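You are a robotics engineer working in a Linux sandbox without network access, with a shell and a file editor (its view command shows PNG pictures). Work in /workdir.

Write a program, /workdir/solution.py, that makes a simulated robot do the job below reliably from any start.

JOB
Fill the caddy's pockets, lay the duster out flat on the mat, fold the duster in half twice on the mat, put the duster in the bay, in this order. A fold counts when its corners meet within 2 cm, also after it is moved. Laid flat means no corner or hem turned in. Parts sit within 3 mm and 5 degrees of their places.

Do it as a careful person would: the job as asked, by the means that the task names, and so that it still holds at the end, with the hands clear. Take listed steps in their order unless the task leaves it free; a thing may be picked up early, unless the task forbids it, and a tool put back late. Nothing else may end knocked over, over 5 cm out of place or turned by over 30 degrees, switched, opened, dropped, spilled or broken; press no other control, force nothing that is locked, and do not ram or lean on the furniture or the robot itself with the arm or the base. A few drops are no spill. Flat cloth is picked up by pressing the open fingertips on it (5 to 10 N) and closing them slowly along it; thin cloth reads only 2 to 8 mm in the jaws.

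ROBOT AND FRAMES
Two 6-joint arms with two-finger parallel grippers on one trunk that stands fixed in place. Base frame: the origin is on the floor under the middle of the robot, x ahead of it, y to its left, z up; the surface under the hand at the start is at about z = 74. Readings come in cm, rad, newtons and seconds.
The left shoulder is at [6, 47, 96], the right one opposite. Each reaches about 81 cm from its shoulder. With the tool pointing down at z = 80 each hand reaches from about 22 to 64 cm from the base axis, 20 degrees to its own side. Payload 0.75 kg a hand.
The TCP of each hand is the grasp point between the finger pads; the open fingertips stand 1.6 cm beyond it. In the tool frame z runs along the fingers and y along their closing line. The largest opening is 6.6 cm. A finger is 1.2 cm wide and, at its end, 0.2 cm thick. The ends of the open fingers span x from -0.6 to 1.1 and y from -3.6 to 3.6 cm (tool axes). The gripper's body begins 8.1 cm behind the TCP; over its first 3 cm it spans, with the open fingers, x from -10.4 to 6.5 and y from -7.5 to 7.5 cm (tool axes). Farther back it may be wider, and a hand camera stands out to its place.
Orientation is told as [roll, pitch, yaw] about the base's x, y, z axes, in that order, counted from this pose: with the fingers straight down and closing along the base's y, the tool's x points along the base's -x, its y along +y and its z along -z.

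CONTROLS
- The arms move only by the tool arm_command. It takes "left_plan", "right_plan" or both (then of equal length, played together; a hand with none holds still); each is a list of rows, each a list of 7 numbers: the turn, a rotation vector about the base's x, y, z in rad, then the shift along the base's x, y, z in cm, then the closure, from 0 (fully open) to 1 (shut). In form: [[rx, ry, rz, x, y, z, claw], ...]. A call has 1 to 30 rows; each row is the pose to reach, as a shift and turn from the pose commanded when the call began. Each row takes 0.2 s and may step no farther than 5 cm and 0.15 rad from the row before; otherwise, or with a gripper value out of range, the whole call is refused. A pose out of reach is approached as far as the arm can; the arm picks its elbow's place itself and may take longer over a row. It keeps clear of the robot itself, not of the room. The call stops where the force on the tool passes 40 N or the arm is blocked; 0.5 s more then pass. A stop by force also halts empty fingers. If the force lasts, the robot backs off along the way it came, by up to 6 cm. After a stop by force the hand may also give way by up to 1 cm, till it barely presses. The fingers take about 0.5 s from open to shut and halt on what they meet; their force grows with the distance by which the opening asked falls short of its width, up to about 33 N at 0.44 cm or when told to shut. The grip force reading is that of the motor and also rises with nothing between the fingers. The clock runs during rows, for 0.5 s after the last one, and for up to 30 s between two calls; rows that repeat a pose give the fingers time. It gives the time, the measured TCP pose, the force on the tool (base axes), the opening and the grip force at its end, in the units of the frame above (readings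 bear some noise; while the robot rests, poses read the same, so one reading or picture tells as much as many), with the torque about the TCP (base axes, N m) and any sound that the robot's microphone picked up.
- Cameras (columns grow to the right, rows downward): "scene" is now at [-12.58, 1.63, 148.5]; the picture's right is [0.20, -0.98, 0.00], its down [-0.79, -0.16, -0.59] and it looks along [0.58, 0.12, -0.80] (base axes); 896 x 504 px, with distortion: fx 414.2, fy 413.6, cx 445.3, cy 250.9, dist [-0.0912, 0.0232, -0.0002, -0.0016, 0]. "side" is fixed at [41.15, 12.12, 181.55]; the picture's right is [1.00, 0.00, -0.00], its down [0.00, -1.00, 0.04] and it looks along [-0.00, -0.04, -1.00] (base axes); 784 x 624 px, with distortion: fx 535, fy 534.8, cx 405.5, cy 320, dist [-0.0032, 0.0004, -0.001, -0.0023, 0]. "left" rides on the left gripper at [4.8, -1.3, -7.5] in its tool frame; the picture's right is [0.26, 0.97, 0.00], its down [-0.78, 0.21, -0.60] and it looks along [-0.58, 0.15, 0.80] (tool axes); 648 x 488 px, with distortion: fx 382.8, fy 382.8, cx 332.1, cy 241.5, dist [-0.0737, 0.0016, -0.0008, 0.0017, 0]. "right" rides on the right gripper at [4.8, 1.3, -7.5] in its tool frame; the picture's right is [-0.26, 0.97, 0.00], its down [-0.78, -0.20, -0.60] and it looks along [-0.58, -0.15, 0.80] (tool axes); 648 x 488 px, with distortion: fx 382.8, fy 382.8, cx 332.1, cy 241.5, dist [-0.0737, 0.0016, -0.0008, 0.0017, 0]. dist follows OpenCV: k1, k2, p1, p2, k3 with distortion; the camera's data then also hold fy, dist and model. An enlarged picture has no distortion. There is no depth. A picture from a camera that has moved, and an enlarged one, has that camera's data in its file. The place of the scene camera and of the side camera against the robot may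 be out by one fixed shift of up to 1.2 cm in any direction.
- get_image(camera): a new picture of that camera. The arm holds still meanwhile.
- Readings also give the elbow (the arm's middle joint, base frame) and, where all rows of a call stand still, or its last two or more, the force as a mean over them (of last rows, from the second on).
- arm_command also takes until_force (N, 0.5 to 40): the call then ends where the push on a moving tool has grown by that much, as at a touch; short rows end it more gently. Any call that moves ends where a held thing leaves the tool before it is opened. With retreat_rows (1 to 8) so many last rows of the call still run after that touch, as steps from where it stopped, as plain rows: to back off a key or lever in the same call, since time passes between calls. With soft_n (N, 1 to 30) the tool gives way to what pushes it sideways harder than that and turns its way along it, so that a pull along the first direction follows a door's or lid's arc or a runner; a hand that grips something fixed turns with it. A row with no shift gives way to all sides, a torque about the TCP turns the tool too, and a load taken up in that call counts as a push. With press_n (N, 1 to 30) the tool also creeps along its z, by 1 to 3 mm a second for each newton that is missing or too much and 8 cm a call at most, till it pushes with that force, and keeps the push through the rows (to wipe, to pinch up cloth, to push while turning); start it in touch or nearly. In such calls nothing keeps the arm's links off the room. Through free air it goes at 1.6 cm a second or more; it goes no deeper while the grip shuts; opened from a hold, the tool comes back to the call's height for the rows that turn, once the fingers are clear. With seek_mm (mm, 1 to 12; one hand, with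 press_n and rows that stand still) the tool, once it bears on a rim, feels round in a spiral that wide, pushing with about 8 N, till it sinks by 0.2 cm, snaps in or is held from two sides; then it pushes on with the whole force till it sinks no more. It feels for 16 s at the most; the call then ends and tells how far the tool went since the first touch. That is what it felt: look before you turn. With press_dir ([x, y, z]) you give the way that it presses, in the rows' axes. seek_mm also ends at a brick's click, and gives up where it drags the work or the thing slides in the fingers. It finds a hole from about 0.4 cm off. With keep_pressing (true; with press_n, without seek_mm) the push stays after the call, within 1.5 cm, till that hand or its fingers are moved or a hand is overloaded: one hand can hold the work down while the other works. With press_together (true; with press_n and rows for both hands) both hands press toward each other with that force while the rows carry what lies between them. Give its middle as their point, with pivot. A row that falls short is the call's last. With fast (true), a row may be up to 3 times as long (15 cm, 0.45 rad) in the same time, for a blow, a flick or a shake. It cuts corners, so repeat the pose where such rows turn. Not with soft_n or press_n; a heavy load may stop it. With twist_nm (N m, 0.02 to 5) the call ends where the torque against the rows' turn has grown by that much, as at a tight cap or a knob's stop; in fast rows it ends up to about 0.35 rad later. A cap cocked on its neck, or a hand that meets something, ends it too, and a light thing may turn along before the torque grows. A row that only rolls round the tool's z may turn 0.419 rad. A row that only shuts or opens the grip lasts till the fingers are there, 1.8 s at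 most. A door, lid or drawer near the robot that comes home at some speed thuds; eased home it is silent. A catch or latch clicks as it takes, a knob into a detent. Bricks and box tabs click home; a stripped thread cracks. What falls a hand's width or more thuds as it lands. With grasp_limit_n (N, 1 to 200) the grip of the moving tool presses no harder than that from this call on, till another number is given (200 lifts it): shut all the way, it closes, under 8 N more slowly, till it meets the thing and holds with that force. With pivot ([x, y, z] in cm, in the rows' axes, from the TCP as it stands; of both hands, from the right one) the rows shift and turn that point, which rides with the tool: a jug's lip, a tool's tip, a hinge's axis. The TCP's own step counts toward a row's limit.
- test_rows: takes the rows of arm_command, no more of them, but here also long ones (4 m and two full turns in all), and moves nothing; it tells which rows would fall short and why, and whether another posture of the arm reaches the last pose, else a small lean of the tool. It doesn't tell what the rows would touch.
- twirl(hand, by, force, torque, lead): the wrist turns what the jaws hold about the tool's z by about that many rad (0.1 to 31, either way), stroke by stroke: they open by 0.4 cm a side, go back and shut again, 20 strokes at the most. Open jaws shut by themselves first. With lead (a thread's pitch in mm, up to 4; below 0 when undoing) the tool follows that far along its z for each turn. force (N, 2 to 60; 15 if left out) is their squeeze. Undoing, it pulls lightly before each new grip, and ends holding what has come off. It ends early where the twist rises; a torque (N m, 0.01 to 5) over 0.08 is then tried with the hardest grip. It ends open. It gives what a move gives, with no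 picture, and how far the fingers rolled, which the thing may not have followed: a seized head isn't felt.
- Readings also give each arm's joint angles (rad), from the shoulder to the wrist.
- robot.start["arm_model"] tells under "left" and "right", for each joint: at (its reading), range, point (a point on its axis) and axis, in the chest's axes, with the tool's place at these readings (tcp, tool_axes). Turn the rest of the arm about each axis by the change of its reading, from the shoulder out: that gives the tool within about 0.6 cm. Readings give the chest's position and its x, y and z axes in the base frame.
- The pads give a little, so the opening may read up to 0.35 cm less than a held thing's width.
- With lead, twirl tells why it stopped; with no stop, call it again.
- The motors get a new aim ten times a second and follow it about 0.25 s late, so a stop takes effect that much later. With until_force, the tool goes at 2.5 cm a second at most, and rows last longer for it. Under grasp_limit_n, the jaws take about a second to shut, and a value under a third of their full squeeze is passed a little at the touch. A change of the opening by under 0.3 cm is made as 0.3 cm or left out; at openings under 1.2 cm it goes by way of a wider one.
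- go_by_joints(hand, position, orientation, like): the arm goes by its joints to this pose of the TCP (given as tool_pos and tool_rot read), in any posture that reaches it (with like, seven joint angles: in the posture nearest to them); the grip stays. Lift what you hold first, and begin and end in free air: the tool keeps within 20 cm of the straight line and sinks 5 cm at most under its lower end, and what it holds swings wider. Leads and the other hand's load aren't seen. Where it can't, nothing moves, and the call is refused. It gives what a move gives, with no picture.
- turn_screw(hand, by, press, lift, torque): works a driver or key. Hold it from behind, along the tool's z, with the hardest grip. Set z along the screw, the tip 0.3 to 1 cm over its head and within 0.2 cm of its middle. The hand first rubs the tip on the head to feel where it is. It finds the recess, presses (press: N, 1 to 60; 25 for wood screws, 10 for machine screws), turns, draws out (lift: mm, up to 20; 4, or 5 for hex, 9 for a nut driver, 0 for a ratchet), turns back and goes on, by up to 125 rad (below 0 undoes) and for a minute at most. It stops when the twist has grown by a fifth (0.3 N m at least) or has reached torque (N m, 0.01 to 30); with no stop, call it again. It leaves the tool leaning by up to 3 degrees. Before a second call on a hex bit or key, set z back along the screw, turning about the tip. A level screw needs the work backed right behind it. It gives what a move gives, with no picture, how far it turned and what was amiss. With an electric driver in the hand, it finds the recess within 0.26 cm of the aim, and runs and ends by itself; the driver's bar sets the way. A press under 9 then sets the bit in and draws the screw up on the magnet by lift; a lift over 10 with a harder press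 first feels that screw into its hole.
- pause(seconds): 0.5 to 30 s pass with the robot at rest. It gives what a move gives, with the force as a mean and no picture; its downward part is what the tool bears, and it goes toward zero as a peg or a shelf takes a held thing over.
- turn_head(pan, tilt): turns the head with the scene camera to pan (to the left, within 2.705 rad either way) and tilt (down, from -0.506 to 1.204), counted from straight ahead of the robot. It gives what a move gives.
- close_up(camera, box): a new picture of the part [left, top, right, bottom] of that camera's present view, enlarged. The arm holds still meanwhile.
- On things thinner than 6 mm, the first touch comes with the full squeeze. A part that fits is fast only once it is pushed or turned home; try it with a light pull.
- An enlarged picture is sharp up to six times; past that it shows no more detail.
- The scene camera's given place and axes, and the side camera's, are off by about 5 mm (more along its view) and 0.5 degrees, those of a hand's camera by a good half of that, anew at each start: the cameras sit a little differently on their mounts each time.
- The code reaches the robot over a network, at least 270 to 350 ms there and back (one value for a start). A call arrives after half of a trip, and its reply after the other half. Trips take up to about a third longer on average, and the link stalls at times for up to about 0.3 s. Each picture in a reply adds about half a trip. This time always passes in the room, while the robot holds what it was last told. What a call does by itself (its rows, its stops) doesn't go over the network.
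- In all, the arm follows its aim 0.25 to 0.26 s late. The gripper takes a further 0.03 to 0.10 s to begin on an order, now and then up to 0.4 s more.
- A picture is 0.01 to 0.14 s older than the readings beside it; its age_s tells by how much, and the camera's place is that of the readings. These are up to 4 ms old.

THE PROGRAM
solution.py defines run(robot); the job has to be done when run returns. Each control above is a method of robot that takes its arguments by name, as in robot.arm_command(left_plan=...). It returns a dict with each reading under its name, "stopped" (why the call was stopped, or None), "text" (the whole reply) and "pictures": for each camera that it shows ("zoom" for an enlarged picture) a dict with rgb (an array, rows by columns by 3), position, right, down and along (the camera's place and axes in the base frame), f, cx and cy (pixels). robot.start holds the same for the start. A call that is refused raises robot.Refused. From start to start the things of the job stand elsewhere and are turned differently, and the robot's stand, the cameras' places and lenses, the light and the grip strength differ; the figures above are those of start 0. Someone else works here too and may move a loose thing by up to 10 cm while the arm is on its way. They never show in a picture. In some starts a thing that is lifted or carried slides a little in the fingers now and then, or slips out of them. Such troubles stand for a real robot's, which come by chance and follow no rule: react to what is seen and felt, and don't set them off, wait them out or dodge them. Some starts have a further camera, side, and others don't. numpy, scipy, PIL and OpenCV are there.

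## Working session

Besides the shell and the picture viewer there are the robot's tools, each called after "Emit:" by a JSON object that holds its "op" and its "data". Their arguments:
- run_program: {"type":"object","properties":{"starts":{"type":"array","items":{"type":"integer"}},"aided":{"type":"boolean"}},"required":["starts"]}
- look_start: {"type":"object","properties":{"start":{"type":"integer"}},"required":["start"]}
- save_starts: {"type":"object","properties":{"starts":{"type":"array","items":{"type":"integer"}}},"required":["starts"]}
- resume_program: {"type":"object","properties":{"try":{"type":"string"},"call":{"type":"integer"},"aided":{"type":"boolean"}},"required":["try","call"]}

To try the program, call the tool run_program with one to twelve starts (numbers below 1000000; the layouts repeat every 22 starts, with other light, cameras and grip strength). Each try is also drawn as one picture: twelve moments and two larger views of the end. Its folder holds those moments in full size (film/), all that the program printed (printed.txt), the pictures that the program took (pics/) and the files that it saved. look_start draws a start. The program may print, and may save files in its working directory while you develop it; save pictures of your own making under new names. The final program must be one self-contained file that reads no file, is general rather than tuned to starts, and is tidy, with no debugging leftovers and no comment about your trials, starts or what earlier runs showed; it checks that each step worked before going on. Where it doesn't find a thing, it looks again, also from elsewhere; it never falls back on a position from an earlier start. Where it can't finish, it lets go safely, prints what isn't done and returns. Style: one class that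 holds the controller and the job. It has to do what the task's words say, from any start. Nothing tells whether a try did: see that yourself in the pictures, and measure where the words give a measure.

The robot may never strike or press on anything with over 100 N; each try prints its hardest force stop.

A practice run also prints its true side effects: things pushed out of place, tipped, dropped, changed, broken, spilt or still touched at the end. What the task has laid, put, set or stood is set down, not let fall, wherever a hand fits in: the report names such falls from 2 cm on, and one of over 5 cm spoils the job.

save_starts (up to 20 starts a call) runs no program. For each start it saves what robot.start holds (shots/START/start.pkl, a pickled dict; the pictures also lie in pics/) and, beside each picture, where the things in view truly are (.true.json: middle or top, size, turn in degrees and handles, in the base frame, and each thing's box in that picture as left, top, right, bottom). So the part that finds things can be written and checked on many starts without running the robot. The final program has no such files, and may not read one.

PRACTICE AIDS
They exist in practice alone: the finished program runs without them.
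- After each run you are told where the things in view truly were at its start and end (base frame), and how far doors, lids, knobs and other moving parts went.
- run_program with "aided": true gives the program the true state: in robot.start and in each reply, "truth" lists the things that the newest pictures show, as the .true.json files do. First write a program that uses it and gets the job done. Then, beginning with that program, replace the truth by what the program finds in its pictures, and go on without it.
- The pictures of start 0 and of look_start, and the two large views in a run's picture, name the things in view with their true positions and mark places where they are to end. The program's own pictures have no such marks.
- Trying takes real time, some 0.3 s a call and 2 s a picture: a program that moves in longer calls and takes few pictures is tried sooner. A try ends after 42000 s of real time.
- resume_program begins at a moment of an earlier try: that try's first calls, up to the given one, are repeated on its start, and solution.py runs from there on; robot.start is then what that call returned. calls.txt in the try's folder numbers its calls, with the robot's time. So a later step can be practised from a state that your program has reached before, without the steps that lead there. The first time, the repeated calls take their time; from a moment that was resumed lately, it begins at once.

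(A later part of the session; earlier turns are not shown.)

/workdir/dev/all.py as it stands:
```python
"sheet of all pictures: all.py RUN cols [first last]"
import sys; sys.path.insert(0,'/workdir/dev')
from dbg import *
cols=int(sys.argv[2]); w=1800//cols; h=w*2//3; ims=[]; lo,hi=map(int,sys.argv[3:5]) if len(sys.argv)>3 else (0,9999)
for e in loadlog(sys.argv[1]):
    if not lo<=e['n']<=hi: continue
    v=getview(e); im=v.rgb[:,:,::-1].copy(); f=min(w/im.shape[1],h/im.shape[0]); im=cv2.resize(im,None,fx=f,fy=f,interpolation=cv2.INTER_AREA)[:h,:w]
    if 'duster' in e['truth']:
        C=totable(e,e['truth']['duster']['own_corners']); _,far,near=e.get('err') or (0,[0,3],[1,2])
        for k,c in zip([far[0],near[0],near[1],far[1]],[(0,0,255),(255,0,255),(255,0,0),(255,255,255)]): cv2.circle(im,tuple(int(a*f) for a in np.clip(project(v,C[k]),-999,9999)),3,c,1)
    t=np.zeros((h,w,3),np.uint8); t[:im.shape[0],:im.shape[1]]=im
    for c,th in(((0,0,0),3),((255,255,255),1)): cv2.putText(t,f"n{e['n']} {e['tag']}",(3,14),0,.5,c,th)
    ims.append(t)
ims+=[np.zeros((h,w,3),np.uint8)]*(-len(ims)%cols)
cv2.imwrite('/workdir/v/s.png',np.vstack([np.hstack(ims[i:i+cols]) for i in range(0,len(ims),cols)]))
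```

```bash
cd /workdir; for f in r1 r2 r3 r4 r5 r6 r7 r8; do echo "## $f"; cat dev/$f.py; done; cat dev/show.sh
```

```text
## r1
from pa import *
import traceback
class R(P3):
    limit=6000; plan={}; far=None; extra=True
    def has_time(s): return time.time()-s.t0<s.limit
    def corners(s): return s.to_table(s.truth['duster']['own_corners'])
    def spread_of(s): C=s.corners(); return norm(C[:,None]-C[None]).max()
    def err1(s,tag):
        C=s.corners(); E=[C[b]-C[a] for a,b in zip(s.far,s.near)]; s.log[-1]['err']=(tag,s.far,s.near); s.note('ERR',tag,*E,'top %.1f'%(s.truth['duster']['top_z']-74)); return max(map(norm,E))
    def err4(s,tag):
        C=s.corners(); o=C[s.far[0]]; s.log[-1]['err']=(tag,s.far,s.near); s.dump()
        s.note('ERR',tag,'max %.1f'%s.spread_of(),'top %.1f'%(s.truth['duster']['top_z']-74),'| inL',C[s.near[0]]-o,'| inR',C[s.near[1]]-o,'| outR',C[s.far[1]]-o)
    def pic(s,tag,c,h=0.):
        s.tag='probe '+tag; s.scene(np.vstack([box(c,14,0.),box(c,11,h+1)])); s.err4(tag); s.tag=None
    def pinch(s,poses,*a,**k):
        ok=super().pinch(poses,*a,**k)
        if not ok: s.note('MISSED')
        return ok
    def open_further(s,d,passes): k=super().open_further(d,passes); s.note('PASS',k); return k
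    def draw_along(s,h,spot,shift,*a):
        ok=super().draw_along(h,spot,shift,*a); s.note('PASS',h,spot-s.mat.centre,shift,'draw' if ok else 'nodraw'); return ok
    def fold_lengthwise(s,poses):
        s.note('FOLD1',s.fold_bias); C=s.corners(); o=np.argsort(-C[:,0]); s.far=sorted(o[:2],key=lambda k:-C[k,1]); s.near=sorted(o[2:],key=lambda k:-C[k,1])
        super().fold_lengthwise(poses)
    def nip(s,h,spot,yaw,slide=0.,floor=0.):
        ok=super().nip(h,spot,yaw,slide,floor); s.note('NIP',h,ok,slide,s.opening(h))
        if not slide: s.pic('nip',spot)
        return ok
    def lay_packet(s,h,slant=.4):
        super().lay_packet(h,slant); s.note('  laid',s.tip(h),s.pose(h)[1][:,2]); s.pic('down',s.tip(h)[:2]+[-2,4])
        if s.extra and 2<s.spread_of()<6: super().lay_packet(h,.75); s.pic('relaid',s.tip(h)[:2]+[-2,4])
    def packet_look(s,tag,c=None,floor=0.):
        if c is None: d=s.see_duster(); c=d.shape.centre
        h=L if c[1]>6 else R_
        s.tag='pk '+tag; v=s.scene(box(c,13,1.)); d=find_duster(v,square(c,13),floor+.4); s.err4(tag)
        if s.spread_of()<8 and d:
            s.move(h,*s.viewpoint(h,c),FULL_GAP,speed=22,rest=3); s.tag='pkh '+tag; e=find_duster(s.glance(h),square(c,13),floor+.4); s.log[-1]['err']=(tag,s.far,s.near); s.dump(); s.park(h)
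            if floor: d=e
            if e: s.note('  hand',e.shape.sides,e.shape.blunt,'%.2f %.2f'%(e.shape.stray,e.shape.skew),is_packet(e.shape),e.shape.centre-c,'%.0f'%np.degrees(e.shape.yaw))
        s.tag=None
        return d.shape if d and s.spread_of()<5 and d.shape.sides.max()<20 else None
    def packet_loop(s):
        p=s.packet_look('fold2')
        if p and s.extra and s.spread_of()>2:
            h=L if p.corners[2:,1].mean()>3 else R_; s.note('TIDY')
            if s.scoop(p,h): s.extra=False; s.lay_packet(h); s.extra=True; s.let_go([h],np.array([0,-3.]))
            p=s.packet_look('tidy')
        if not p or s.spread_of()>3.5: return
        on_mat=s.spread_of(); s.locate_caddy()
        if not s.scoop(p): return
        s.lay_in_bay(p); p=s.packet_look('bay',s.bay_centre(),FLOOR)
        if p: s.note('  over',(np.abs((p.corners-s.bay_centre())@s.caddy[1][:2,:2])-BAY_HALF).max(0))
        s.note('RESULT mat %.1f bay %.1f'%(on_mat,s.spread_of()))
    def round_(s):
        poses=s.lay_flat()
        if not poses: return
        s.fold_lengthwise(poses); sh=s.see_shape(); e=s.err1('fold1'); s.note('  strip',is_strip(sh),s.is_on_mat(sh))
        for _ in range(2):
            if not has_shape(sh,CLOTH/2,CLOTH,2.3): return
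            s.note('FOLD2'); s.fold_across(sh); sh=s.see_shape()
            if sh.sides.max()<22: return s.packet_loop()
            s.err1('still strip')
    def cycle(s):
        bad=0
        while s.has_time() and bad<4:
            try: s.round_()
            except Exception:
                bad+=1; traceback.print_exc(file=s.out); s.out.flush(); s.travel({h:[(None,None,4.)] for h in SIDE}); s.park(*SIDE)
        s.see_duster()
STARTS=[0,1,3,5,6,7,8,9,10,13,14,16]
def config(j,n):
    i=STARTS.index(n) if n in STARTS else n
    j.fold_bias=[{L:.45,R_:.45},{L:.55,R_:.9},{L:.8,R_:.8}][i%3]
def main(j):
    config(j,start_no()); setup(j); j.note('PARTS',j.fill_caddy()); j.cycle()
def test(j):
    j.restore('/workdir/runs/052_start9/s227.pkl'); j.n=0; j.log=[]; vars(j).pop('first_force',None); j.fold_bias={L:.55,R_:.9}
    sh=j.see_shape(); j.draw_along(L,sh.centre+[3,12.3],np.array([3.,9.])); j.round_()
## r2
from r1 import *
def strip_state(j):
    j.restore('/workdir/runs/053_start9/s16.pkl'); j.n=0; j.log=[]
    for k in('first_force','hem_along','limit'): vars(j).pop(k,None)
    return j.see_shape()
class R2(R):
    def spans(s):
        C=s.corners(); return np.array([norm(C[s.far[0]]-C[s.far[1]]),norm(C[s.near[0]]-C[s.near[1]])])
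    def arch(s,sh,wide=7.5,narrow=3.6):
        v=across(toward(sh.yaw)); c=sh.corners.mean(0)
        P={h:s.stance(h,at_height(c+SIDE[h]*wide*v,.4),sh.yaw,gap=0.,roll=-.62*SIDE[h]) for h in SIDE}
        s.come_down(P,0.,5.)
        s.travel({h:[(),(),(),(s.goal(h)[0]-level(SIDE[h]*(wide-narrow+.4)*v),)] for h in SIDE},speed=4,rest=2,press_n=3,press_dir=[0,0,-1])
        s.pic('arch',c); s.note('  spans',s.spans(),[s.tip(h)[:2]-c for h in SIDE])
        for h in SIDE: s.aim[h]=s.reading(h)
        s.travel({h:[(s.goal(h)[0]+2*UP+level(SIDE[h]*v),),(s.goal(h)[0]+9*UP+level(SIDE[h]*8*v),)] for h in SIDE},speed=12)
        s.pic('arch free',c); s.note('  spans',s.spans())
    def duo(s,hold,spot,height,roll,yaw=0.):
        P={}
        for h,(along,lean) in hold.items():
            for r in sorted(np.arange(-.6,1.,.05),key=lambda r:abs(r-roll)):
                pose=tip_pose(at_height(spot+along*toward(yaw),height),tool_axes(yaw,lean,r))
                if reaches(s.arms[h],*pose) and s.is_clear(*pose,1.): P[h]=pose; break
            else: s.note('NO POSE',h,spot,height); P[h]=s.goal(h)
        return P
    def lead2(s,hold,points,speed=10,rest=0):
        for spot,z,roll in points:
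            s.travel({h:[(p+(s.goal(h)[0]-s.pose(h)[0])*UP,a)] for h,(p,a) in s.duo(hold,np.array(spot,float),z,roll).items()},speed=speed,rest=rest)
        s.note('  led',*[f'{h[0]} {s.tip(h)} {s.pose(h)[1][:,2]} o={s.opening(h)}' for h in hold])
def main(j):
    sh=strip_state(j); c=sh.corners.mean(0); j.arch(sh)
    hold={L:(-5.2,.72),R_:(5.2,0.)}
    P=j.duo(hold,c,1.,0.,sh.yaw); j.travel({h:[(p+[0,10*SIDE[h],9],a,6.5)] for h,(p,a) in P.items()}); j.come_down(P,6.5,8.); j.pic('open',c)
    j.gather({h:0. for h in SIDE}); j.take_up(SIDE); j.pic('held',c); j.note('  spans',j.spans())
    x=c[0]; e=-12.
    j.lead2(hold,[(c,7.,0.),((x,c[1]+3),13.5,.2),((x,e+17),13.5,.4)]); j.call('pause',seconds=.5); j.pic('hang',[x,e+17],12.); j.note('   hang length %.1f'%(j.tip(R_)[2]-j.corners()[:,2].min()))
    for k in range(2):
        j.lead2(hold,[((x,e+15),11.,.4),((x,e+7),7.5,.2),((x,e+1.5),3.2,0.),((x,e),1.2,0.)]); j.pic('down',[x,e+4])
        if k==0: j.lead2(hold,[((x,e+6),9.,0.),((x,e+17),13.5,.4)])
    j.let_go(SIDE,np.array([0,-4.])); j.pic('free',[x,e+3])
## r3
from r2 import *
class R3(R2):
    def err4(s,tag):
        C=s.corners(); o=C[s.far[0]]; s.log[-1]['err']=(tag,s.far,s.near); s.dump()
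        s.note('ERR',tag,'max %.1f'%s.spread_of(),'top %.1f'%(s.truth['duster']['top_z']-74),'| inL',C[s.near[0]]-o,'| inR',C[s.near[1]]-o,'| outR',C[s.far[1]]-o,'| spans',s.spans())
    def swivel(s,h,centre,angle,target,force=3):
        yaw=heading(centre-s.arms[h].shoulder[:2])-angle/2
        P=[tip_pose(at_height(centre+p*(target-centre),.4),tool_axes(yaw+p*angle)) for p in np.linspace(0,1,5)]
        s.note('swivel',h,centre,target,[reaches(s.arms[h],*p) for p in P])
        s.come_down({h:P[0]},WIDE_GAP,5.); off=s.goal(h)[0]-P[0][0]; fix=s.goal(h)[1]@P[0][1].T
        s.travel({h:[(),(),()]+[(p+off,fix@a) for p,a in P[1:]]},speed=5,rest=1,press_n=force,press_dir=[0,0,-1])
        s.note('  end',s.tip(h),s.pose(h)[1][:,2],heading(s.pose(h)[1][:,1])-heading(P[0][1][:,1]))
        s.aim[h]=s.reading(h); s.park(h)
    def facing(s,h,spot,line,lean=.75): return tip_pose(at_height(spot,.4),tool_axes(line-np.pi*(h==L),lean))
    def nip2(s,P,force=3):
        s.come_down(P,WIDE_GAP,6.); s.gather({h:0. for h in P},press_n=force,press_dir=[0,0,-1]); s.take_up(P)
        for h,(p,a) in P.items():
            for side in (1,-1):
                if s.opening(h)>.6:
                    top=s.goal(h)[0]; s.travel({h:[(p+.3*UP,),(),(None,None,2.4),(p+.3*UP+.7*side*a[:,1],),(None,None,0.),(top,)]},rest=1); s.note('  unjam',s.opening(h))
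    def hang_lay(s,end,path=((14,11.5),(8,9.5),(1.5,4.5),(0,3.2),(0,1.0)),top=15.5):
        hold=Bag(facing=True); s.hang_between(hold,end+[19,0],top,speed=10,rest=3); s.pic('hang',end+[19,0],14.); s.note('   hang length %.1f'%(s.tip(R_)[2]-s.corners()[:,2].min()),hold.width)
        s.lay_down(s.apart(hold,[(end+[b,0],z) for b,z in path]),10); s.pic('down',end+[5,0])
    def turn_to(s,sh,angle,target,force=5):
        for k in range(4):
            c=sh.corners.mean(0); goal=sh.yaw+angle; s.swivel(L if c[1]+target[1]>0 else R_,c,1.15*angle,target,force)
            sh=s.see_shape(); s.err4('turned'); angle=wrap(goal-.25*angle-sh.yaw,np.pi/2)+.25*angle
            if abs(angle)<.15 and norm(sh.corners.mean(0)-target)<2.5: break
        return sh
    def stow2(s,sh):
        sh=s.turn_to(sh,np.pi/2-sh.yaw,sh.corners.mean(0)+[0,-4]); s.locate_caddy()
        if s.scoop(sh): s.pic('scoop',sh.centre); s.lay_in_bay(sh); s.packet_look('bay',s.bay_centre(),FLOOR)
def main(j):
    sh=j.turn_to(strip_state(j),np.pi/2+.05,np.array([41.,-3.]))
    if abs(sh.yaw)>.35 or sh.sides[0]<25: return
    ends={L:sh.corners[:2].mean(0),R_:sh.corners[2:].mean(0)}; line=heading(ends[L]-ends[R_]); u=toward(line); c=sh.corners.mean(0)
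    j.nip2({R_:j.facing(R_,ends[R_]+1.8*u,line)},4); j.pic('seed',c)
    j.nip2({L:j.facing(L,ends[L]-2.4*u,line)}); j.pic('nip',c)
    end=np.array([34.,-2.]); j.hang_lay(end)
    j.let_go(SIDE,np.array([-3.5,0])); sh=j.see_shape(); j.err4('free')
    if j.spread_of()<4: j.stow2(sh)
## r4
from r3 import *
class R4(R3):
    def hpic(s,h,tag): s.tag='hand '+tag; s.grab(h); s.tag=None
    def nip2(s,P,force=3,gap=WIDE_GAP):
        s.come_down(P,gap,6.); s.gather({h:0. for h in P},press_n=force,press_dir=[0,0,-1]); s.take_up(P)
        for h,(p,a) in P.items():
            s.hpic(h,'o=%.2f'%s.opening(h))
            for k in range(3):
                if s.opening(h)>.6:
                    top=s.goal(h)[0]; q=p+.6*UP; w=1.*a[:,1]
                    s.travel({h:[(q,),(),(None,None,1.7),(q+w,),(q-w,),(q,None,0.),(top,)]},rest=1,speed=9); s.note('  unjam',s.opening(h))
    def line(s,hold,c,z,rho):
        P={h:tip_pose(at_height(c+[0,SIDE[h]*hold.width/2],z),about_y(-rho)@tool_axes(-SIDE[h]*np.pi/2,.75)) for h in SIDE}
        if not all(reaches(s.arms[h],*P[h]) and s.is_clear(*P[h],0.) for h in SIDE): s.note('BAD',c,z,rho)
        return P
    def relay(s,hold,way,path,tag,y=-2.):
        end=np.array([35. if way<0 else 46.,y]); back=np.array([-way,0.]); mid=(s.tip(L)+s.tip(R_))[:2]/2
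        s.travel({h:[s.line(hold,(mid+[40.5,y])/2,10,0.)[h],s.line(hold,end+(path[0][0]+1)*back,15.5,0.)[h]] for h in SIDE},speed=12,rest=3)
        s.tag='probe hang'; s.scene(box(end+17*back,14,10.)); s.err4('hang'); H=s.tip(R_)[2]-s.corners()[:,2].min(); s.note('   H %.1f'%H)
        for b,z,rho in path:
            P=s.line(hold,end+b*back,H+z if z<=0 else z,-way*rho)
            s.travel({h:[(p+(s.goal(h)[0]-s.pose(h)[0])*UP,a)] for h,(p,a) in P.items()},speed=10)
        s.pic(tag,end+5*back)
PATHS={
 'A 45':(-1,[(17,-.5,0),(11,-1.5,0),(0,1.,0)]),
 'B 45 roll.2':(-1,[(17,-.5,.3),(11,-1.5,.4),(5,5.5,.28),(0,1.,.15)]),
 'C steep':(-1,[(16,-.5,0),(7.5,-2.5,.0),(0,1.,.0)]),
 'D out 45 roll':(1,[(16,-.5,.2),(11,-1.5,.4),(5,5.5,.5),(0,1.,.5)]),
 'E out drag roll':(1,[(18,-.5,.3),(15,-2.,.5),(5,3.,.5),(0,1.,.5)]),
 'F out steep roll':(1,[(16,-.5,.3),(8,-2.5,.5),(0,1.,.5)]),
}
def main(j):
    sh=j.turn_to(strip_state(j),np.pi/2+.05,np.array([41.,-3.]))
    ends={L:sh.corners[:2].mean(0),R_:sh.corners[2:].mean(0)}; line=heading(ends[L]-ends[R_]); u=toward(line); c=sh.corners.mean(0)
    j.nip2({R_:j.facing(R_,ends[R_]+1.8*u,line)},4); j.pic('seed',c)
    j.nip2({L:j.facing(L,ends[L]-2.4*u,line,.56)}); j.pic('nip',c)
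    hold=Bag(width=j.hand_span()+.8)
    for k,(w,p) in PATHS.items(): j.relay(hold,w,p,k)
    j.let_go(SIDE,np.array([3.5,0])); sh=j.see_shape(); j.err4('free')
## r5
from r4 import *
class R5(R4):
    def turn_to(s,sh,angle,target,force=3):
        for k in range(5):
            c=sh.corners.mean(0); goal=sh.yaw+angle; step=np.clip(1.1*angle,-1,1); s.swivel(L if c[1]+target[1]>0 else R_,c,step,target,force)
            old=sh.yaw; sh=s.see_shape(); s.err4('turned'); angle-=wrap(sh.yaw-old-.7*step,np.pi/2)+.7*step
            if abs(angle)<.2 and norm(sh.corners.mean(0)-target)<3: break
        return sh
    def go(s,hold,pts,speed=10):
        for x,z,rho in pts:
            P=s.line(hold,np.array([x,-2.]),z,rho); s.travel({h:[(p+(s.goal(h)[0]-s.pose(h)[0])*UP,a)] for h,(p,a) in P.items()},speed=speed)
    def up(s,hold,x):
        mid=(s.tip(L)+s.tip(R_))[:2]/2
        s.travel({h:[s.line(hold,(mid+[x,-2])/2,11,0.)[h],s.line(hold,np.array([x,-2.]),15.5,0.)[h]] for h in SIDE},speed=12,rest=3)
        s.tag='probe hang'; s.scene(box([x,-2],14,10.)); s.err4('hang'); H=s.tip(R_)[2]-s.corners()[:,2].min(); s.note('   H %.1f'%H); return H
def main(j):
    sh=j.turn_to(strip_state(j),np.pi/2+.05,np.array([41.,-3.]))
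    ends={L:sh.corners[:2].mean(0),R_:sh.corners[2:].mean(0)}; line=heading(ends[L]-ends[R_]); u=toward(line); c=sh.corners.mean(0)
    j.nip2({R_:j.facing(R_,ends[R_]+1.8*u,line),L:j.facing(L,ends[L]-2.4*u,line)},4); j.pic('nip',c)
    hold=Bag(width=j.hand_span()+.8)
    H=j.up(hold,58.); j.go(hold,[(57,H-.5,.2),(49,H-2.5,.3),(41.5,1.5,.25)]); j.pic('down',[46,-2])
    j.go(hold,[(36,1.5,.15)]); j.pic('drag5',[41,-2]); j.go(hold,[(29,1.5,0.)]); j.pic('drag12',[34,-2])
    H=j.up(hold,58.); j.go(hold,[(57,H-.5,.2),(51,H-2.5,.3),(45,4.,.3)]); j.pic('down4',[48,-2]); j.go(hold,[(36,4.,.2)]); j.pic('drag4',[41,-2]); j.go(hold,[(30,1.2,0.)]); j.pic('low',[34,-2])
    j.let_go(SIDE,np.array([-3.5,0])); sh=j.see_shape(); j.err4('free')
## r6
from r5 import *
class R6(R5):
    def ridge(s,h,spot,line,force,lift,tag):
        pose=s.stance(h,at_height(spot,.4),line-np.pi*(h==L),gap=WIDE_GAP)
        s.come_down({h:pose},WIDE_GAP,5.); s.gather({h:0.},press_n=force,press_dir=[0,0,-1]); s.take_up([h]); s.pic(tag+' held',spot)
        s.travel({h:[(pose[0]+lift*UP,),(pose[0]+.5*UP,),(None,None,2.),(pose[0]+7*UP,)]},speed=9)
    def straddle2(s,P,gap=5.):
        s.come_down(P,gap,6.); s.pic('astride',np.mean([p for p,_ in P.values()],0)[:2]); s.gather({h:0. for h in P}); s.take_up(P)
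def main(j):
    sh=j.turn_to(strip_state(j),np.pi/2+.05,np.array([41.,-3.]))
    ends={L:sh.corners[:2].mean(0),R_:sh.corners[2:].mean(0)}; line=heading(ends[L]-ends[R_]); u=toward(line); c=sh.corners.mean(0)
    j.ridge(R_,ends[R_]+1.2*u,line,4,4.,'seed'); j.ridge(R_,ends[R_]+9*u,line,3,3.,'nip'); j.park(R_); j.pic('ridge',c)
    j.straddle2({h:(p+.25*UP,a) for h,(p,a) in {R_:j.facing(R_,ends[R_]+2.2*u,line),L:j.facing(L,ends[L]-2.4*u,line)}.items()}); j.pic('held',c)
    hold=Bag(width=j.hand_span()+.8)
    H=j.up(hold,54.); j.go(hold,[(53,H-.5,.2),(45,H-2.5,.3),(37.5,1.5,.2),(34,1.2,.12)]); j.pic('down',[40,-2])
    j.let_go(SIDE,np.array([-3.5,0])); sh=j.see_shape(); j.err4('free')
    if j.spread_of()<3.5: j.stow2(sh)
## r7
from r6 import *
class R7(R6):
    def nip3(s,h,pose,force,gap=WIDE_GAP):
        s.come_down({h:pose},gap,6.); s.gather({h:0.},press_n=force,press_dir=[0,0,-1]); s.take_up([h])
    def line(s,hold,c,z,rho):
        P={}
        for h in SIDE:
            for r in np.arange(rho,rho+.5,.04):
                P[h]=tip_pose(at_height(c+[0,SIDE[h]*hold.width/2+hold.dy],z),about_y(-r)@tool_axes(np.pi/2,{L:0.,R_:.75}[h]))
                if reaches(s.arms[h],*P[h]): break
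            else: s.note('BAD',h,c,z,rho)
            if r>rho: s.note('  rolled',h,c,z,'%.2f'%r)
        return P
def main(j):
    sh=j.turn_to(strip_state(j),np.pi/2+.05,np.array([41.,-1.]))
    ends={L:sh.corners[:2].mean(0),R_:sh.corners[2:].mean(0)}; line=heading(ends[L]-ends[R_]); u=toward(line); c=sh.corners.mean(0); b=.3*across(u)*-1
    j.nip3(R_,j.facing(R_,ends[R_]+1.6*u+b,line),4); j.pic('seed',c)
    P=tip_pose(at_height(ends[R_]+11.2*u+b,.4),tool_axes(line)); j.note(reaches(j.arms[L],*P),cdist(body(*P,6.5),body(*j.pose(R_),0.)).min())
    j.move(L,P[0]+[0,8,12],P[1],WIDE_GAP); j.nip3(L,P,3); j.pic('nip',c)
    hold=Bag(width=j.hand_span()+.6,dy=3.)
    H=j.up(hold,54.); j.go(hold,[(53,H-.5,.2),(45,H-2.5,.3),(37.5,1.5,.2),(34,1.2,.12)]); j.pic('down',[40,1])
    j.let_go(SIDE,np.array([-3.5,0])); sh=j.see_shape(); j.err4('free')
    if j.spread_of()<3.5: j.stow2(sh)
## r8
from r7 import *
class R8(R7):
    def arch1(s,sh,mover,wide=5.8,narrow=2.4,bias=0.):
        v=across(toward(sh.yaw)); c=sh.corners.mean(0)+bias*v
        P={h:s.stance(h,at_height(c+SIDE[h]*wide*v,.4),sh.yaw,gap=0.,roll=-.68*SIDE[h]) for h in SIDE}
        s.come_down(P,0.,5.); t0={h:s.tip(h)[:2] for h in SIDE}
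        s.travel({h:[(),(),(),(s.goal(h)[0]-level(SIDE[h]*(h==mover)*(2*(wide-narrow)+.4)*v),)] for h in SIDE},speed=4,rest=2,press_n=3,press_dir=[0,0,-1])
        m=(s.tip(L)+s.tip(R_))[:2]/2; s.pic('arch',m); s.note('  tips',[s.tip(h)[:2]-t0[h] for h in SIDE],m)
        for h in SIDE: s.aim[h]=s.reading(h)
        s.travel({h:[(s.goal(h)[0]+2*UP+level(SIDE[h]*1.5*v),),(s.goal(h)[0]+9*UP+level(SIDE[h]*9*v),)] for h in SIDE},speed=12)
        s.pic('arch free',m); C=s.corners(); s.note('  ends mid off',(C.mean(0)[:2]-m)@v); return m
    def pair(s,hold,c,z,yaw,rho=0.):
        P={}
        for h in SIDE:
            near=h==hold.near
            for r in sorted(np.arange(-.5,.7,.04),key=abs):
                P[h]=tip_pose(at_height(c+(-1 if near else 1)*hold.width/2*toward(yaw),z),about_y(-rho-r)@tool_axes(yaw,.74*near))
                if reaches(s.arms[h],*P[h]): break
            else: s.note('BAD',h,c,z,rho)
            if abs(r)>.03: s.note('  rolled',h,c,z,'%.2f'%r)
        return P
    def go2(s,hold,pts,speed=10,rest=0):
        for x,z,rho in pts:
            P=s.pair(hold,np.array([x,hold.y]),z,hold.yaw,rho); s.travel({h:[(p+(s.goal(h)[0]-s.pose(h)[0])*UP,a)] for h,(p,a) in P.items()},speed=speed,rest=rest)
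    def fold_arch(s,sh,mover,near,tips=1.3,**k):
        m=s.arch1(sh,mover,**k); hold=Bag(near=near,width=10.,yaw=-SIDE[near]*np.pi/2,y=-4.*SIDE[near])
        P=s.pair(hold,m,tips,sh.yaw); s.travel({h:[(p+[0,10*SIDE[h],9],a,6.5)] for h,(p,a) in P.items()}); s.come_down(P,6.5,8.); s.pic('astride',m)
        s.gather({h:0. for h in SIDE}); s.take_up(SIDE); s.pic('held',m); hold.width=norm((s.tip(L)-s.tip(R_))[:2])+.5
        top=np.array([52.,hold.y]); W=[s.pair(hold,m,8.,sh.yaw)]+[s.pair(hold,m+p*p*(top-m),14.,sh.yaw+p*(hold.yaw-sh.yaw),.2*p) for p in np.linspace(0,1,5)]
        s.travel({h:[w[h] for w in W] for h in SIDE},speed=10,rest=4)
        s.tag='probe hang'; s.scene(box(top,14,10.)); s.err4('hang'); H=s.tip(R_)[2]-s.corners()[:,2].mean(); s.note('   H %.1f'%H)
        s.go2(hold,[(51,H-.3,.25),(43.5,H-2.5,.3),(37,1.5,.2),(34,1.2,.12)]); s.pic('down',[40,hold.y])
        s.let_go(SIDE,np.array([-4.,0])); sh=s.see_shape(); s.err4('free'); return sh
def main(j):
    sh=j.fold_arch(strip_state(j),R_,L)
    if j.spread_of()<3.5: j.stow2(sh)
cd /workdir; date; R=$(ls runs | tail -1); echo $R; cut -c1-230 runs/$R/log.txt; python3 dev/all.py $R ${1:-3}
```

```bash
cd /workdir; for r in 067 068 069 074 075 076; do d=$(ls -d runs/${r}*); echo "## $d"; grep -v '^ *$' $d/log.txt | cut -c1-200 | head -24; done; cat dev/pa.py
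```

```text
## runs/067_start9
[1|p1|t468|r1] LOOK 1.01 at [1.58 0.83] [29.75 29.68 28.97 29.46] 0 [0.38 0.54 0.11 0.06] 0.41 0.03 true 1.0 top 0.7 [29.1, 29.3, 29.4, 29.7, 41.2, 41.9]
[4|p1|t476|r10]   at l e=[-0.07 -0.12  0.06] lean=-1 F=1.7
[6|p1|t483|r24] PASS left [ 4.58 13.13] [3. 9.] draw
[7|p2|t483|r26] LOOK 1.00 at [4.11 9.37] [29.18 29.58 28.72 29.77] -1 [0.4  0.55 0.04 0.07] 0.46 0.02 true 1.0 top 0.8 [29.0, 29.3, 29.5, 29.6, 41.2, 41.9]
[10|p2|t490|r34]   at r e=[-0.12  0.07  0.03] lean=-1 F=2.5
[12|p2|t497|r49] PASS right [-0.22 -2.91] [-1.55 -7.09] draw
[13|p3|t497|r50] LOOK 1.01 at [2.48 2.69] [29.23 29.86 29.08 29.68] -0 [0.33 0.59 0.14 0.04] 0.49 0.01 true 0.98 top 0.7 [29.1, 29.5, 29.4, 29.5, 41.3, 41.8]
[13|p3|t497|r50] FOLD1 {'left': 0.55, 'right': 0.9}
[16|p3|t504|r59]   at l e=[ 0.23 -0.18  0.31] lean=16 F=0.6 r e=[ 0.01 -0.07 -0.09] lean=16 F=2.4
[17|p3|t508|r72]    STOPPED stopped in row 9 (right hand): the held thing left the tool; the commanded pose is now the measured one
[21|p3|t519|r124]   up l [42.61  9.15 75.9 ] o=0.21 g=32.1 r [ 42.86 -15.99  76.06] o=0.21 g=31.3
[30|p4|t542|r204] LOOK 0.50 at [-2.45  2.81] [13.52 30.03 15.07 30.93] -1 [1.65 0.38 0.92 0.6 ] 1.32 0.09 true 0.52 top 2.6 [29.2, 1.9, 29.6, 1.8, 30.8, 27.9]
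[30|p4|t542|r204] ERR fold1 [-1.3  1.2  0. ] [0.81 1.7  0.  ] top 2.6
[30|p4|t542|r204]   strip True True
[30|p4|t542|r204] FOLD2
[33|p4|t550|r217]   at r e=[ 0.05 -0.02  0.04] lean=-1 F=0.6
[37|p4|t566|r292]   up r [31.1  -3.79 75.34] o=0.38 g=32.3
[41|p4|t574|r311]   at r e=[-0.02  0.1   0.14] lean=-1 F=1.8
[43|p4|t584|r361]   up r [37.46 -3.76 74.8 ] o=0.29 g=31.7
[43|p4|t584|r361] NIP right True 0.0 0.29
[44|p5|t584|r364] ERR nip max 22.7 top 6.0 | inL [-0.9  1.4  0. ] | inR [  0.93 -20.3    0.  ] | outR [ -0.37 -21.3    0.1 ]
[49|p5|t594|r419]   laid [ 40.23 -17.32  75.32] [-0.11  0.54 -0.84]
[50|p6|t594|r421] ERR down max 8.8 top 5.0 | inL [-0.49  1.5  -0.6 ] | inR [-1.21 -1.6  -0.6 ] | outR [-8.11 -2.97 -0.2 ]
[53|p7|t601|r437] LOOK 0.24 at [-0.86 -8.3 ] [12.84 16.   14.46 14.63] 8 [1.17 0.64 0.97 0.35] 0.95 0.12 true 0.24 top 3.4 [3.2, 7.2, 8.9, 1.6, 8.9, 2.2]
## runs/068_start9
[1|p1|t506|r1] LOOK 0.51 at [-2.4   2.59] [15.05 29.79 15.01 29.38] -3 [0.49 1.22 0.42 0.1 ] 1.12 0.03 true 0.51 top 1.8 [29.1, 0.4, 29.2, 0.9, 28.9, 29.4]
[4|p1|t514|r10]   at l e=[-0.1   0.04  0.06] lean=-1 F=1.8 r e=[-0.05 -0.02  0.01] lean=-1 F=1.8
[6|p2|t517|r25] ERR arch max 22.4 top 3.8 | inL [-0.7 -0.4 -0.1] | inR [ -1.08 -22.4   -0.1 ] | outR [ -0.88 -22.2    0.1 ]
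[6|p2|t517|r25]   spans [22.21 22.  ] [array([0.32, 3.57]), array([ 0.33, -3.36])]
[8|p3|t520|r33] ERR arch free max 22.9 top 3.9 | inL [-0.8 -0.4 -0.1] | inR [ -0.78 -22.9   -0.1 ] | outR [ -0.48 -22.7    0.  ]
[8|p3|t520|r33]   spans [22.7 22.5]
[12|p3|t528|r49]   at l e=[ 0.09 -0.02  0.15] lean=41 F=2.6 r e=[-0.07 -0.04  0.01] lean=0 F=2.0
[13|p4|t528|r51] ERR open max 24.0 top 3.7 | inL [-0.7 -0.3 -0.1] | inR [ -0.48 -24.    -0.1 ] | outR [ -0.28 -23.8    0.  ]
[15|p4|t535|r89]   up l [32.26 -3.01 76.58] o=0.46 g=31.6 r [41.86 -4.21 75.78] o=0.44 g=31.6
[16|p5|t535|r92] ERR held max 22.2 top 5.3 | inL [-0.7 -0.2 -0.1] | inR [ -2.78 -21.99  -0.1 ] | outR [ -2.48 -21.89   0.  ]
[16|p5|t535|r92]   spans [22.03 21.89]
[19|p5|t540|r120]   led l [32.15  4.8  88.17] [ 0.65  0.31 -0.7 ] o=0.44 r [41.92  5.13 89.25] [-0.02  0.36 -0.93] o=0.44
[21|p6|t541|r128] ERR hang max 4.4 top 18.7 | inL [-0.51 -1.8  -0.5 ] | inR [-0.71 -2.7   2.8 ] | outR [-0.41 -2.7   3.5 ]
[21|p6|t541|r128]    hang length 13.3
[25|p6|t548|r163]   led l [ 32.22 -11.92  75.63] [ 0.66 -0.1  -0.75] o=0.44 r [ 42.   -11.04  75.47] [ 0.  0. -1.] o=0.44
[26|p7|t548|r166] ERR down max 8.9 top 4.9 | inL [-0.  -0.6 -0.1] | inR [-0.73 -7.2  -0.1 ] | outR [-1.13 -8.8  -0.1 ]
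[28|p7|t552|r190]   led l [31.97  4.78 87.86] [ 0.65  0.31 -0.7 ] o=0.42 r [41.77  5.48 87.02] [-0.02  0.36 -0.93] o=0.44
[32|p7|t559|r224]   led l [ 32.35 -11.9   75.45] [ 0.66 -0.1  -0.75] o=0.42 r [ 42.05 -11.23  75.53] [-0. -0. -1.] o=0.44
[33|p8|t559|r228] ERR down max 8.9 top 4.8 | inL [-0.01 -3.8  -0.5 ] | inR [-0.62 -6.7  -0.5 ] | outR [-1.73 -8.69 -0.5 ]
[38|p9|t574|r286] ERR free max 7.7 top 4.8 | inL [-0.61 -3.1  -1.4 ] | inR [-1.92 -5.29 -1.3 ] | outR [-3.02 -6.89 -1.4 ]
## runs/069_start9
[1|p1|t506|r2] LOOK 0.51 at [-2.4   2.59] [15.05 29.79 15.01 29.38] -3 [0.49 1.22 0.42 0.1 ] 1.12 0.03 true 0.51 top 1.8 [29.1, 0.4, 29.2, 0.9, 28.9, 29.4]
[1|p1|t506|r2] swivel right [37.26 -3.4 ] [41. -3.] [True, True, True, True, True]
[4|p1|t515|r11]   at r e=[0.07 0.47 0.14] lean=0 F=1.2
[5|p1|t520|r31]   end [40.91 -2.5  73.98] [-0.    0.03 -1.  ] -4.663676329138281
[7|p2|t524|r42] LOOK 0.50 at [1.82 5.02] [29.64 15.09 28.94 14.86] -36 [0.52 0.54 1.09 0.16] 0.81 0.04 true 0.51 top 1.7 [28.9, 0.4, 29.0, 0.8, 28.7, 29.3]
[7|p2|t524|r42] ERR turned max 29.3 top 1.7 | inL [-0.1 -0.8 -0.1] | inR [ 23.64 -17.28  -0.1 ] | outR [ 23.54 -16.98   0.1 ] | spans [29.03 28.9 ]
## runs/074_start9
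[1|p1|t506|r2] LOOK 0.51 at [-2.4   2.59] [15.05 29.79 15.01 29.38] -3 [0.49 1.22 0.42 0.1 ] 1.12 0.03 true 0.51 top 1.8 [29.1, 0.4, 29.2, 0.9, 28.9, 29.4]
[1|p1|t506|r2] swivel right [37.26 -3.4 ] [41. -3.] [True, True, True, True, True]
[4|p1|t515|r18]   at r e=[-0.04  0.1  -0.05] lean=0 F=1.7
[5|p1|t518|r36]   end [40.8  -2.48 74.  ] [-0.    0.02 -1.  ] 0.9981026926085725
[7|p2|t522|r51] LOOK 0.51 at [1.38 4.21] [15.16 29.61 14.87 29.36] 40 [0.39 1.38 0.31 0.34] 1.16 0.02 true 0.51 top 1.7 [28.8, 0.4, 28.8, 0.8, 28.5, 29.1]
[7|p2|t522|r51] ERR turned max 29.1 top 1.7 | inL [-0.3 -0.7 -0.1] | inR [ 18.42 -22.56  -0.1 ] | outR [ 18.42 -22.16   0.  ] | spans [28.82 28.79]
[7|p2|t522|r51] swivel right [41.02 -1.8 ] [41. -3.] [True, True, True, True, True]
[10|p2|t530|r67]   at r e=[0.14 0.07 0.08] lean=0 F=2.2
[11|p2|t533|r93]   end [41.1  -2.78 73.99] [-0.    0.02 -1.  ] 0.9551528147136896
[13|p3|t538|r115] LOOK 0.51 at [1.32 3.39] [29.99 14.89 28.98 14.71] -4 [0.66 0.18 0.88 0.1 ] 0.57 0.07 true 0.51 top 1.6 [29.2, 0.3, 29.3, 0.7, 28.9, 29.5]
[13|p3|t538|r115] ERR turned max 29.5 top 1.6 | inL [ 0.3 -0.6 -0.1] | inR [29.39 -2.5  -0.1 ] | outR [29.19 -2.3   0.  ] | spans [29.28 29.16]
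[16|p3|t545|r133]   at r e=[0.03 0.15 0.05] lean=-1 F=2.1
[18|p3|t557|r231]   up r [39.86 -8.83 75.08] o=0.25 g=32.1
[19|p4|t557|r234] ERR seed held max 29.3 top 2.9 | inL [ 0.3 -0.4 -0.1] | inR [29.19 -2.8  -0.1 ] | outR [28.99 -2.6   0.  ] | spans [29.11 28.99]
[23|p4|t565|r257]   at r e=[0.05 0.1  0.01] lean=-1 F=-0.3
[25|p4|t576|r370]   up r [40.88 -1.18 74.58] o=0.29 g=31.7
[26|p5|t576|r374] ERR nip held max 23.4 top 6.5 | inL [ 0.2 -0.4 -0.1] | inR [23.19 -2.88 -0.1 ] | outR [22.49 -2.38  0.1 ] | spans [22.62 23.12]
[29|p6|t583|r410] ERR ridge max 22.5 top 2.8 | inL [ 0.3 -0.4 -0.1] | inR [22.29 -3.18 -0.1 ] | outR [21.69 -2.58  0.  ] | spans [21.84 22.17]
[32|p6|t592|r444]   at r e=[0.11 0.1  0.03] lean=43 F=2.9 l e=[ 0.05 -0.13 -0.01] lean=43 F=1.7
[33|p7|t592|r448] ERR astride max 22.1 top 2.6 | inL [ 0.1 -0.4 -0.1] | inR [21.89 -2.88 -0.1 ] | outR [21.19 -2.37  0.  ] | spans [21.32 21.93]
[35|p7|t603|r522]   up r [40.46 -7.58 76.36] o=0.67 g=15.5 l [41.41  2.31 76.1 ] o=1.22 g=29.8
[36|p8|t603|r527] ERR held max 19.4 top 4.7 | inL [ 0.4 -0.  -0.1] | inR [19.29 -2.27 -0.1 ] | outR [18.3  -1.36  0.  ] | spans [18.35 19.03]
[38|p9|t606|r565] ERR hang max 4.7 top 18.0 | inL [ 1.6  -0.31 -0.4 ] | inR [ 3.5  -0.71 -3.  ] | outR [ 3.9   0.69 -1.8 ] | spans [4.35 3.24]
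[38|p9|t606|r565]    H 11.8
## runs/075_start9
[1|p1|t506|r2] LOOK 0.51 at [-2.4   2.59] [15.05 29.79 15.01 29.38] -3 [0.49 1.22 0.42 0.1 ] 1.12 0.03 true 0.51 top 1.8 [29.1, 0.4, 29.2, 0.9, 28.9, 29.4]
[1|p1|t506|r2] swivel right [37.26 -3.4 ] [41. -1.] [True, True, True, True, True]
[4|p1|t515|r17]   at r e=[-0.04  0.1  -0.05] lean=0 F=1.7
[5|p1|t518|r34]   end [40.95 -0.51 73.99] [-0.    0.02 -1.  ] 0.9921307149008749
[7|p2|t523|r46] LOOK 0.51 at [1.42 5.96] [15.19 29.7  14.87 29.34] 44 [0.34 1.44 0.36 0.3 ] 1.16 0.03 true 0.51 top 1.7 [28.8, 0.3, 28.9, 0.9, 28.6, 29.1]
[7|p2|t523|r46] ERR turned max 29.1 top 1.7 | inL [-0.3 -0.8 -0.1] | inR [ 20.13 -21.07  -0.1 ] | outR [ 20.13 -20.77   0.  ] | spans [28.92 28.78]
[7|p2|t523|r46] swivel right [41.06 -0.06] [41. -1.] [False, True, True, True, True]
[10|p2|t530|r60]   at r e=[-0.09 -0.05 -0.07] lean=0 F=2.0
[11|p2|t534|r80]   end [40.93 -0.82 73.97] [-0.    0.01 -1.  ] 0.8616789360080412
[13|p3|t538|r98] LOOK 0.51 at [1.2  5.52] [29.94 14.95 29.04 14.74] -5 [0.71 0.16 0.95 0.04] 0.60 0.08 true 0.51 top 1.5 [29.2, 0.4, 29.2, 0.6, 29.0, 29.4]
[13|p3|t538|r98] ERR turned max 29.4 top 1.5 | inL [ 0.2 -0.6 -0.1] | inR [29.29 -2.7  -0.1 ] | outR [29.09 -2.4   0.  ] | spans [29.19 29.17]
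[16|p3|t547|r115]   at r e=[ 0.03 -0.01  0.06] lean=43 F=2.8
[19|p3|t560|r243]   up r [40.55 -6.21 75.35] o=0.32 g=32.1
[20|p4|t560|r246] ERR seed max 29.3 top 3.4 | inL [ 0.3 -0.3 -0.1] | inR [29.29 -1.7  -0.1 ] | outR [29.09 -1.6   0.  ] | spans [29.14 29.03]
[20|p4|t560|r246] True 2.762508607286998
[24|p4|t569|r312]   at l e=[-0.    0.19 -0.13] lean=0 F=0.8
[26|p4|t575|r372]   up l [41.08  3.58 74.71] o=1.13 g=32.1
[27|p5|t575|r375] ERR nip max 25.9 top 3.6 | inL [ 0.2 -0.3 -0.1] | inR [25.79 -2.29 -0.1 ] | outR [24.3  -1.08  0.  ] | spans [24.32 25.67]
[27|p5|t575|r375]   rolled left [54. -2.] 15.5 0.32
[27|p5|t575|r375]   rolled left [54. -2.] 15.5 0.32
[29|p6|t579|r395] ERR hang max 10.1 top 18.5 | inL [-0.42 -5.1  -3.4 ] | inR [ 5.58 -5.12 -3.4 ] | outR [3.21 2.39 2.4 ] | spans [4.66 6.  ]
[29|p6|t579|r395]    H 15.3
[29|p6|t579|r395]   rolled left [53. -2.] 14.846738686768703 0.28
[34|p7|t586|r436] ERR down max 9.9 top 3.4 | inL [ 0.18 -5.7   0.  ] | inR [ 7.48 -6.43  0.1 ] | outR [3.4  1.09 0.  ] | spans [3.57 7.33]
## runs/076_start9
[1|p1|t506|r2] LOOK 0.51 at [-2.4   2.59] [15.05 29.79 15.01 29.38] -3 [0.49 1.22 0.42 0.1 ] 1.12 0.03 true 0.51 top 1.8 [29.1, 0.4, 29.2, 0.9, 28.9, 29.4]
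[4|p1|t515|r16]   at l e=[-0.01 -0.01 -0.07] lean=-1 F=2.7 r e=[0.14 0.08 0.04] lean=-1 F=1.8
[6|p2|t518|r43] ERR arch max 22.7 top 4.0 | inL [-0.8 -0.3 -0.1] | inR [ -0.98 -22.7   -0.1 ] | outR [ -0.68 -22.5    0.1 ] | spans [22.51 22.4 ]
[6|p2|t518|r43]   tips [array([ 0.19, -0.28]), array([0.83, 7.02])] [37.83  0.  ]
[8|p3|t521|r60] ERR arch free max 23.6 top 4.0 | inL [-0.7 -0.3 -0.1] | inR [ -0.78 -23.6   -0.1 ] | outR [ -0.58 -23.4    0.  ] | spans [23.41 23.3 ]
[8|p3|t521|r60]   ends mid off 0.006438140723642539
[8|p3|t521|r60]   rolled right [37.83  0.  ] 1.3 0.06
[12|p3|t530|r82]   at l e=[ 0.13 -0.18  0.19] lean=44 F=2.4 r e=[-0.02 -0.16 -0.19] lean=3 F=0.2
[13|p4|t530|r85] ERR astride max 23.6 top 4.0 | inL [-0.7 -0.3 -0.1] | inR [ -0.78 -23.6   -0.1 ] | outR [ -0.58 -23.4    0.  ] | spans [23.41 23.3 ]
[16|p4|t547|r225]   up l [33.18  0.42 76.59] o=0.42 g=32.1 r [42.84 -0.75 76.92] o=0.46 g=31.3
[17|p5|t547|r228] ERR held max 21.2 top 5.3 | inL [-0.5  0.3  0. ] | inR [ -1.67 -20.69   0.  ] | outR [ -1.87 -20.89   0.1 ] | spans [20.98 21.03]
[17|p5|t547|r228]   rolled right [37.83  0.  ] 8.0 0.14
[17|p5|t547|r228]   rolled right [37.83  0.  ] 14.0 0.22
[17|p5|t547|r228]   rolled left [41.37 -1.  ] 14.0 0.06
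[20|p6|t552|r265] ERR hang max 7.3 top 16.1 | inL [ 0.49 -2.6  -0.4 ] | inR [ 1.98 -4.61 -4.  ] | outR [ 2.18 -5.81 -3.8 ] | spans [7.27 4.38]
[20|p6|t552|r265]    H 11.2
[29|p7|t562|r331] ERR down max 5.0 top 16.0 | inL [-0.51 -2.   -0.4 ] | inR [ 0.59 -2.8  -3.8 ] | outR [ 0.49 -3.2  -3.8 ] | spans [4.99 3.66]
[31|p7|t567|r340]    STOPPED stopped in row 3 (left hand): the arm was blocked (arm near the other arm); the commanded pose is now the measured one
[33|p8|t568|r344] LOOK 0.11 at [-1.36  5.26] [ 8.28  8.35 11.06 11.15] -11 [0.1  1.16 0.34 1.08] 3.36 0.45 true 0.19 top 7.9 [4.4, 1.6, 10.8, 5.0, 5.8, 9.4]
[33|p8|t568|r344] ERR free max 10.8 top 7.9 | inL [ 1.98 -4.61  0.4 ] | inR [ 3.87 -8.61  0.  ] | outR [  3.56 -10.21   0.  ] | spans [10.82  4.45]
from cl3 import *
TN=dict(zip([p.name for p in PARTS],['small screw pot','spare push switch','spare lock relay','fuse case','pocket torch','pocket line tester','lens cleaner bottle']))
class P3(D3):
    def tr(s,p):
        t=s.truth.get(TN[p.name]); return t and f"true {s.to_table(t['centre'])[:2]} foot {t['foot_top_z'][0]-74:.1f} yaw {t['yaw']} tilt {t['tilt']}"
    def survey(s):
        s.tag='survey'; ok=super().survey(); s.log[-1]['found']=dict(s.found); s.log[-1]['caddy']=s.caddy; s.dump(); s.save(f's{s.n}.pkl')
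        s.note('SURVEY',''.join('S' if s.is_seated(p) else '-' if p.name not in s.found else 'u' if s.found[p.name][1][2,2]>.9 else 'F' for p in PARTS),s.caddy and s.caddy[0][:2])
        for p in PARTS:
            t=s.truth.get(TN[p.name])
            if t and (p.name not in s.found or t['tilt']>3 or norm(placed(s.found[p.name],p.height/2*UP)-s.to_table(t['centre']))>.3): s.note('   !!',p.name,s.found.get(p.name,[0])[0],s.tr(p))
        return ok
    def move_part(s,pl):
        s.note('MOVE',pl.part.name,pl.hand,'seat' if pl.rim else 'aside',f'cost {pl.cost:.1f} lean {np.degrees(np.arcsin(-pl.grip[1][2,0])):.0f} w {pl.width}',s.found[pl.part.name][0][:2],pl.target[0][:2]); s.tag='pick '+pl.part.name; super().move_part(pl)
    def pick(s,pl):
        h=super().pick(pl); s.note('  picked',h,pl.held and pl.held[0]-undone(pl.grip)[0],s.opening(pl.hand),s.tr(pl.part)); s.tag='put '+pl.part.name; return h
    def check_hold(s,pl,v):
        held=pl.held; h=super().check_hold(pl,v); s.log[-1].update(held=held,held2=pl.held,caddy=s.caddy,hand=pl.hand); s.dump(); return h
    def put(s,pl,*a):
        ok=super().put(pl,*a); s.note('  put',ok,s.opening(pl.hand)); return ok
    def recognise(s,v,h):
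        old=set(s.found); super().recognise(v,h)
        if s.log[-1]['cam']!='scene': s.note('  handlook',set(s.found)-old)
```

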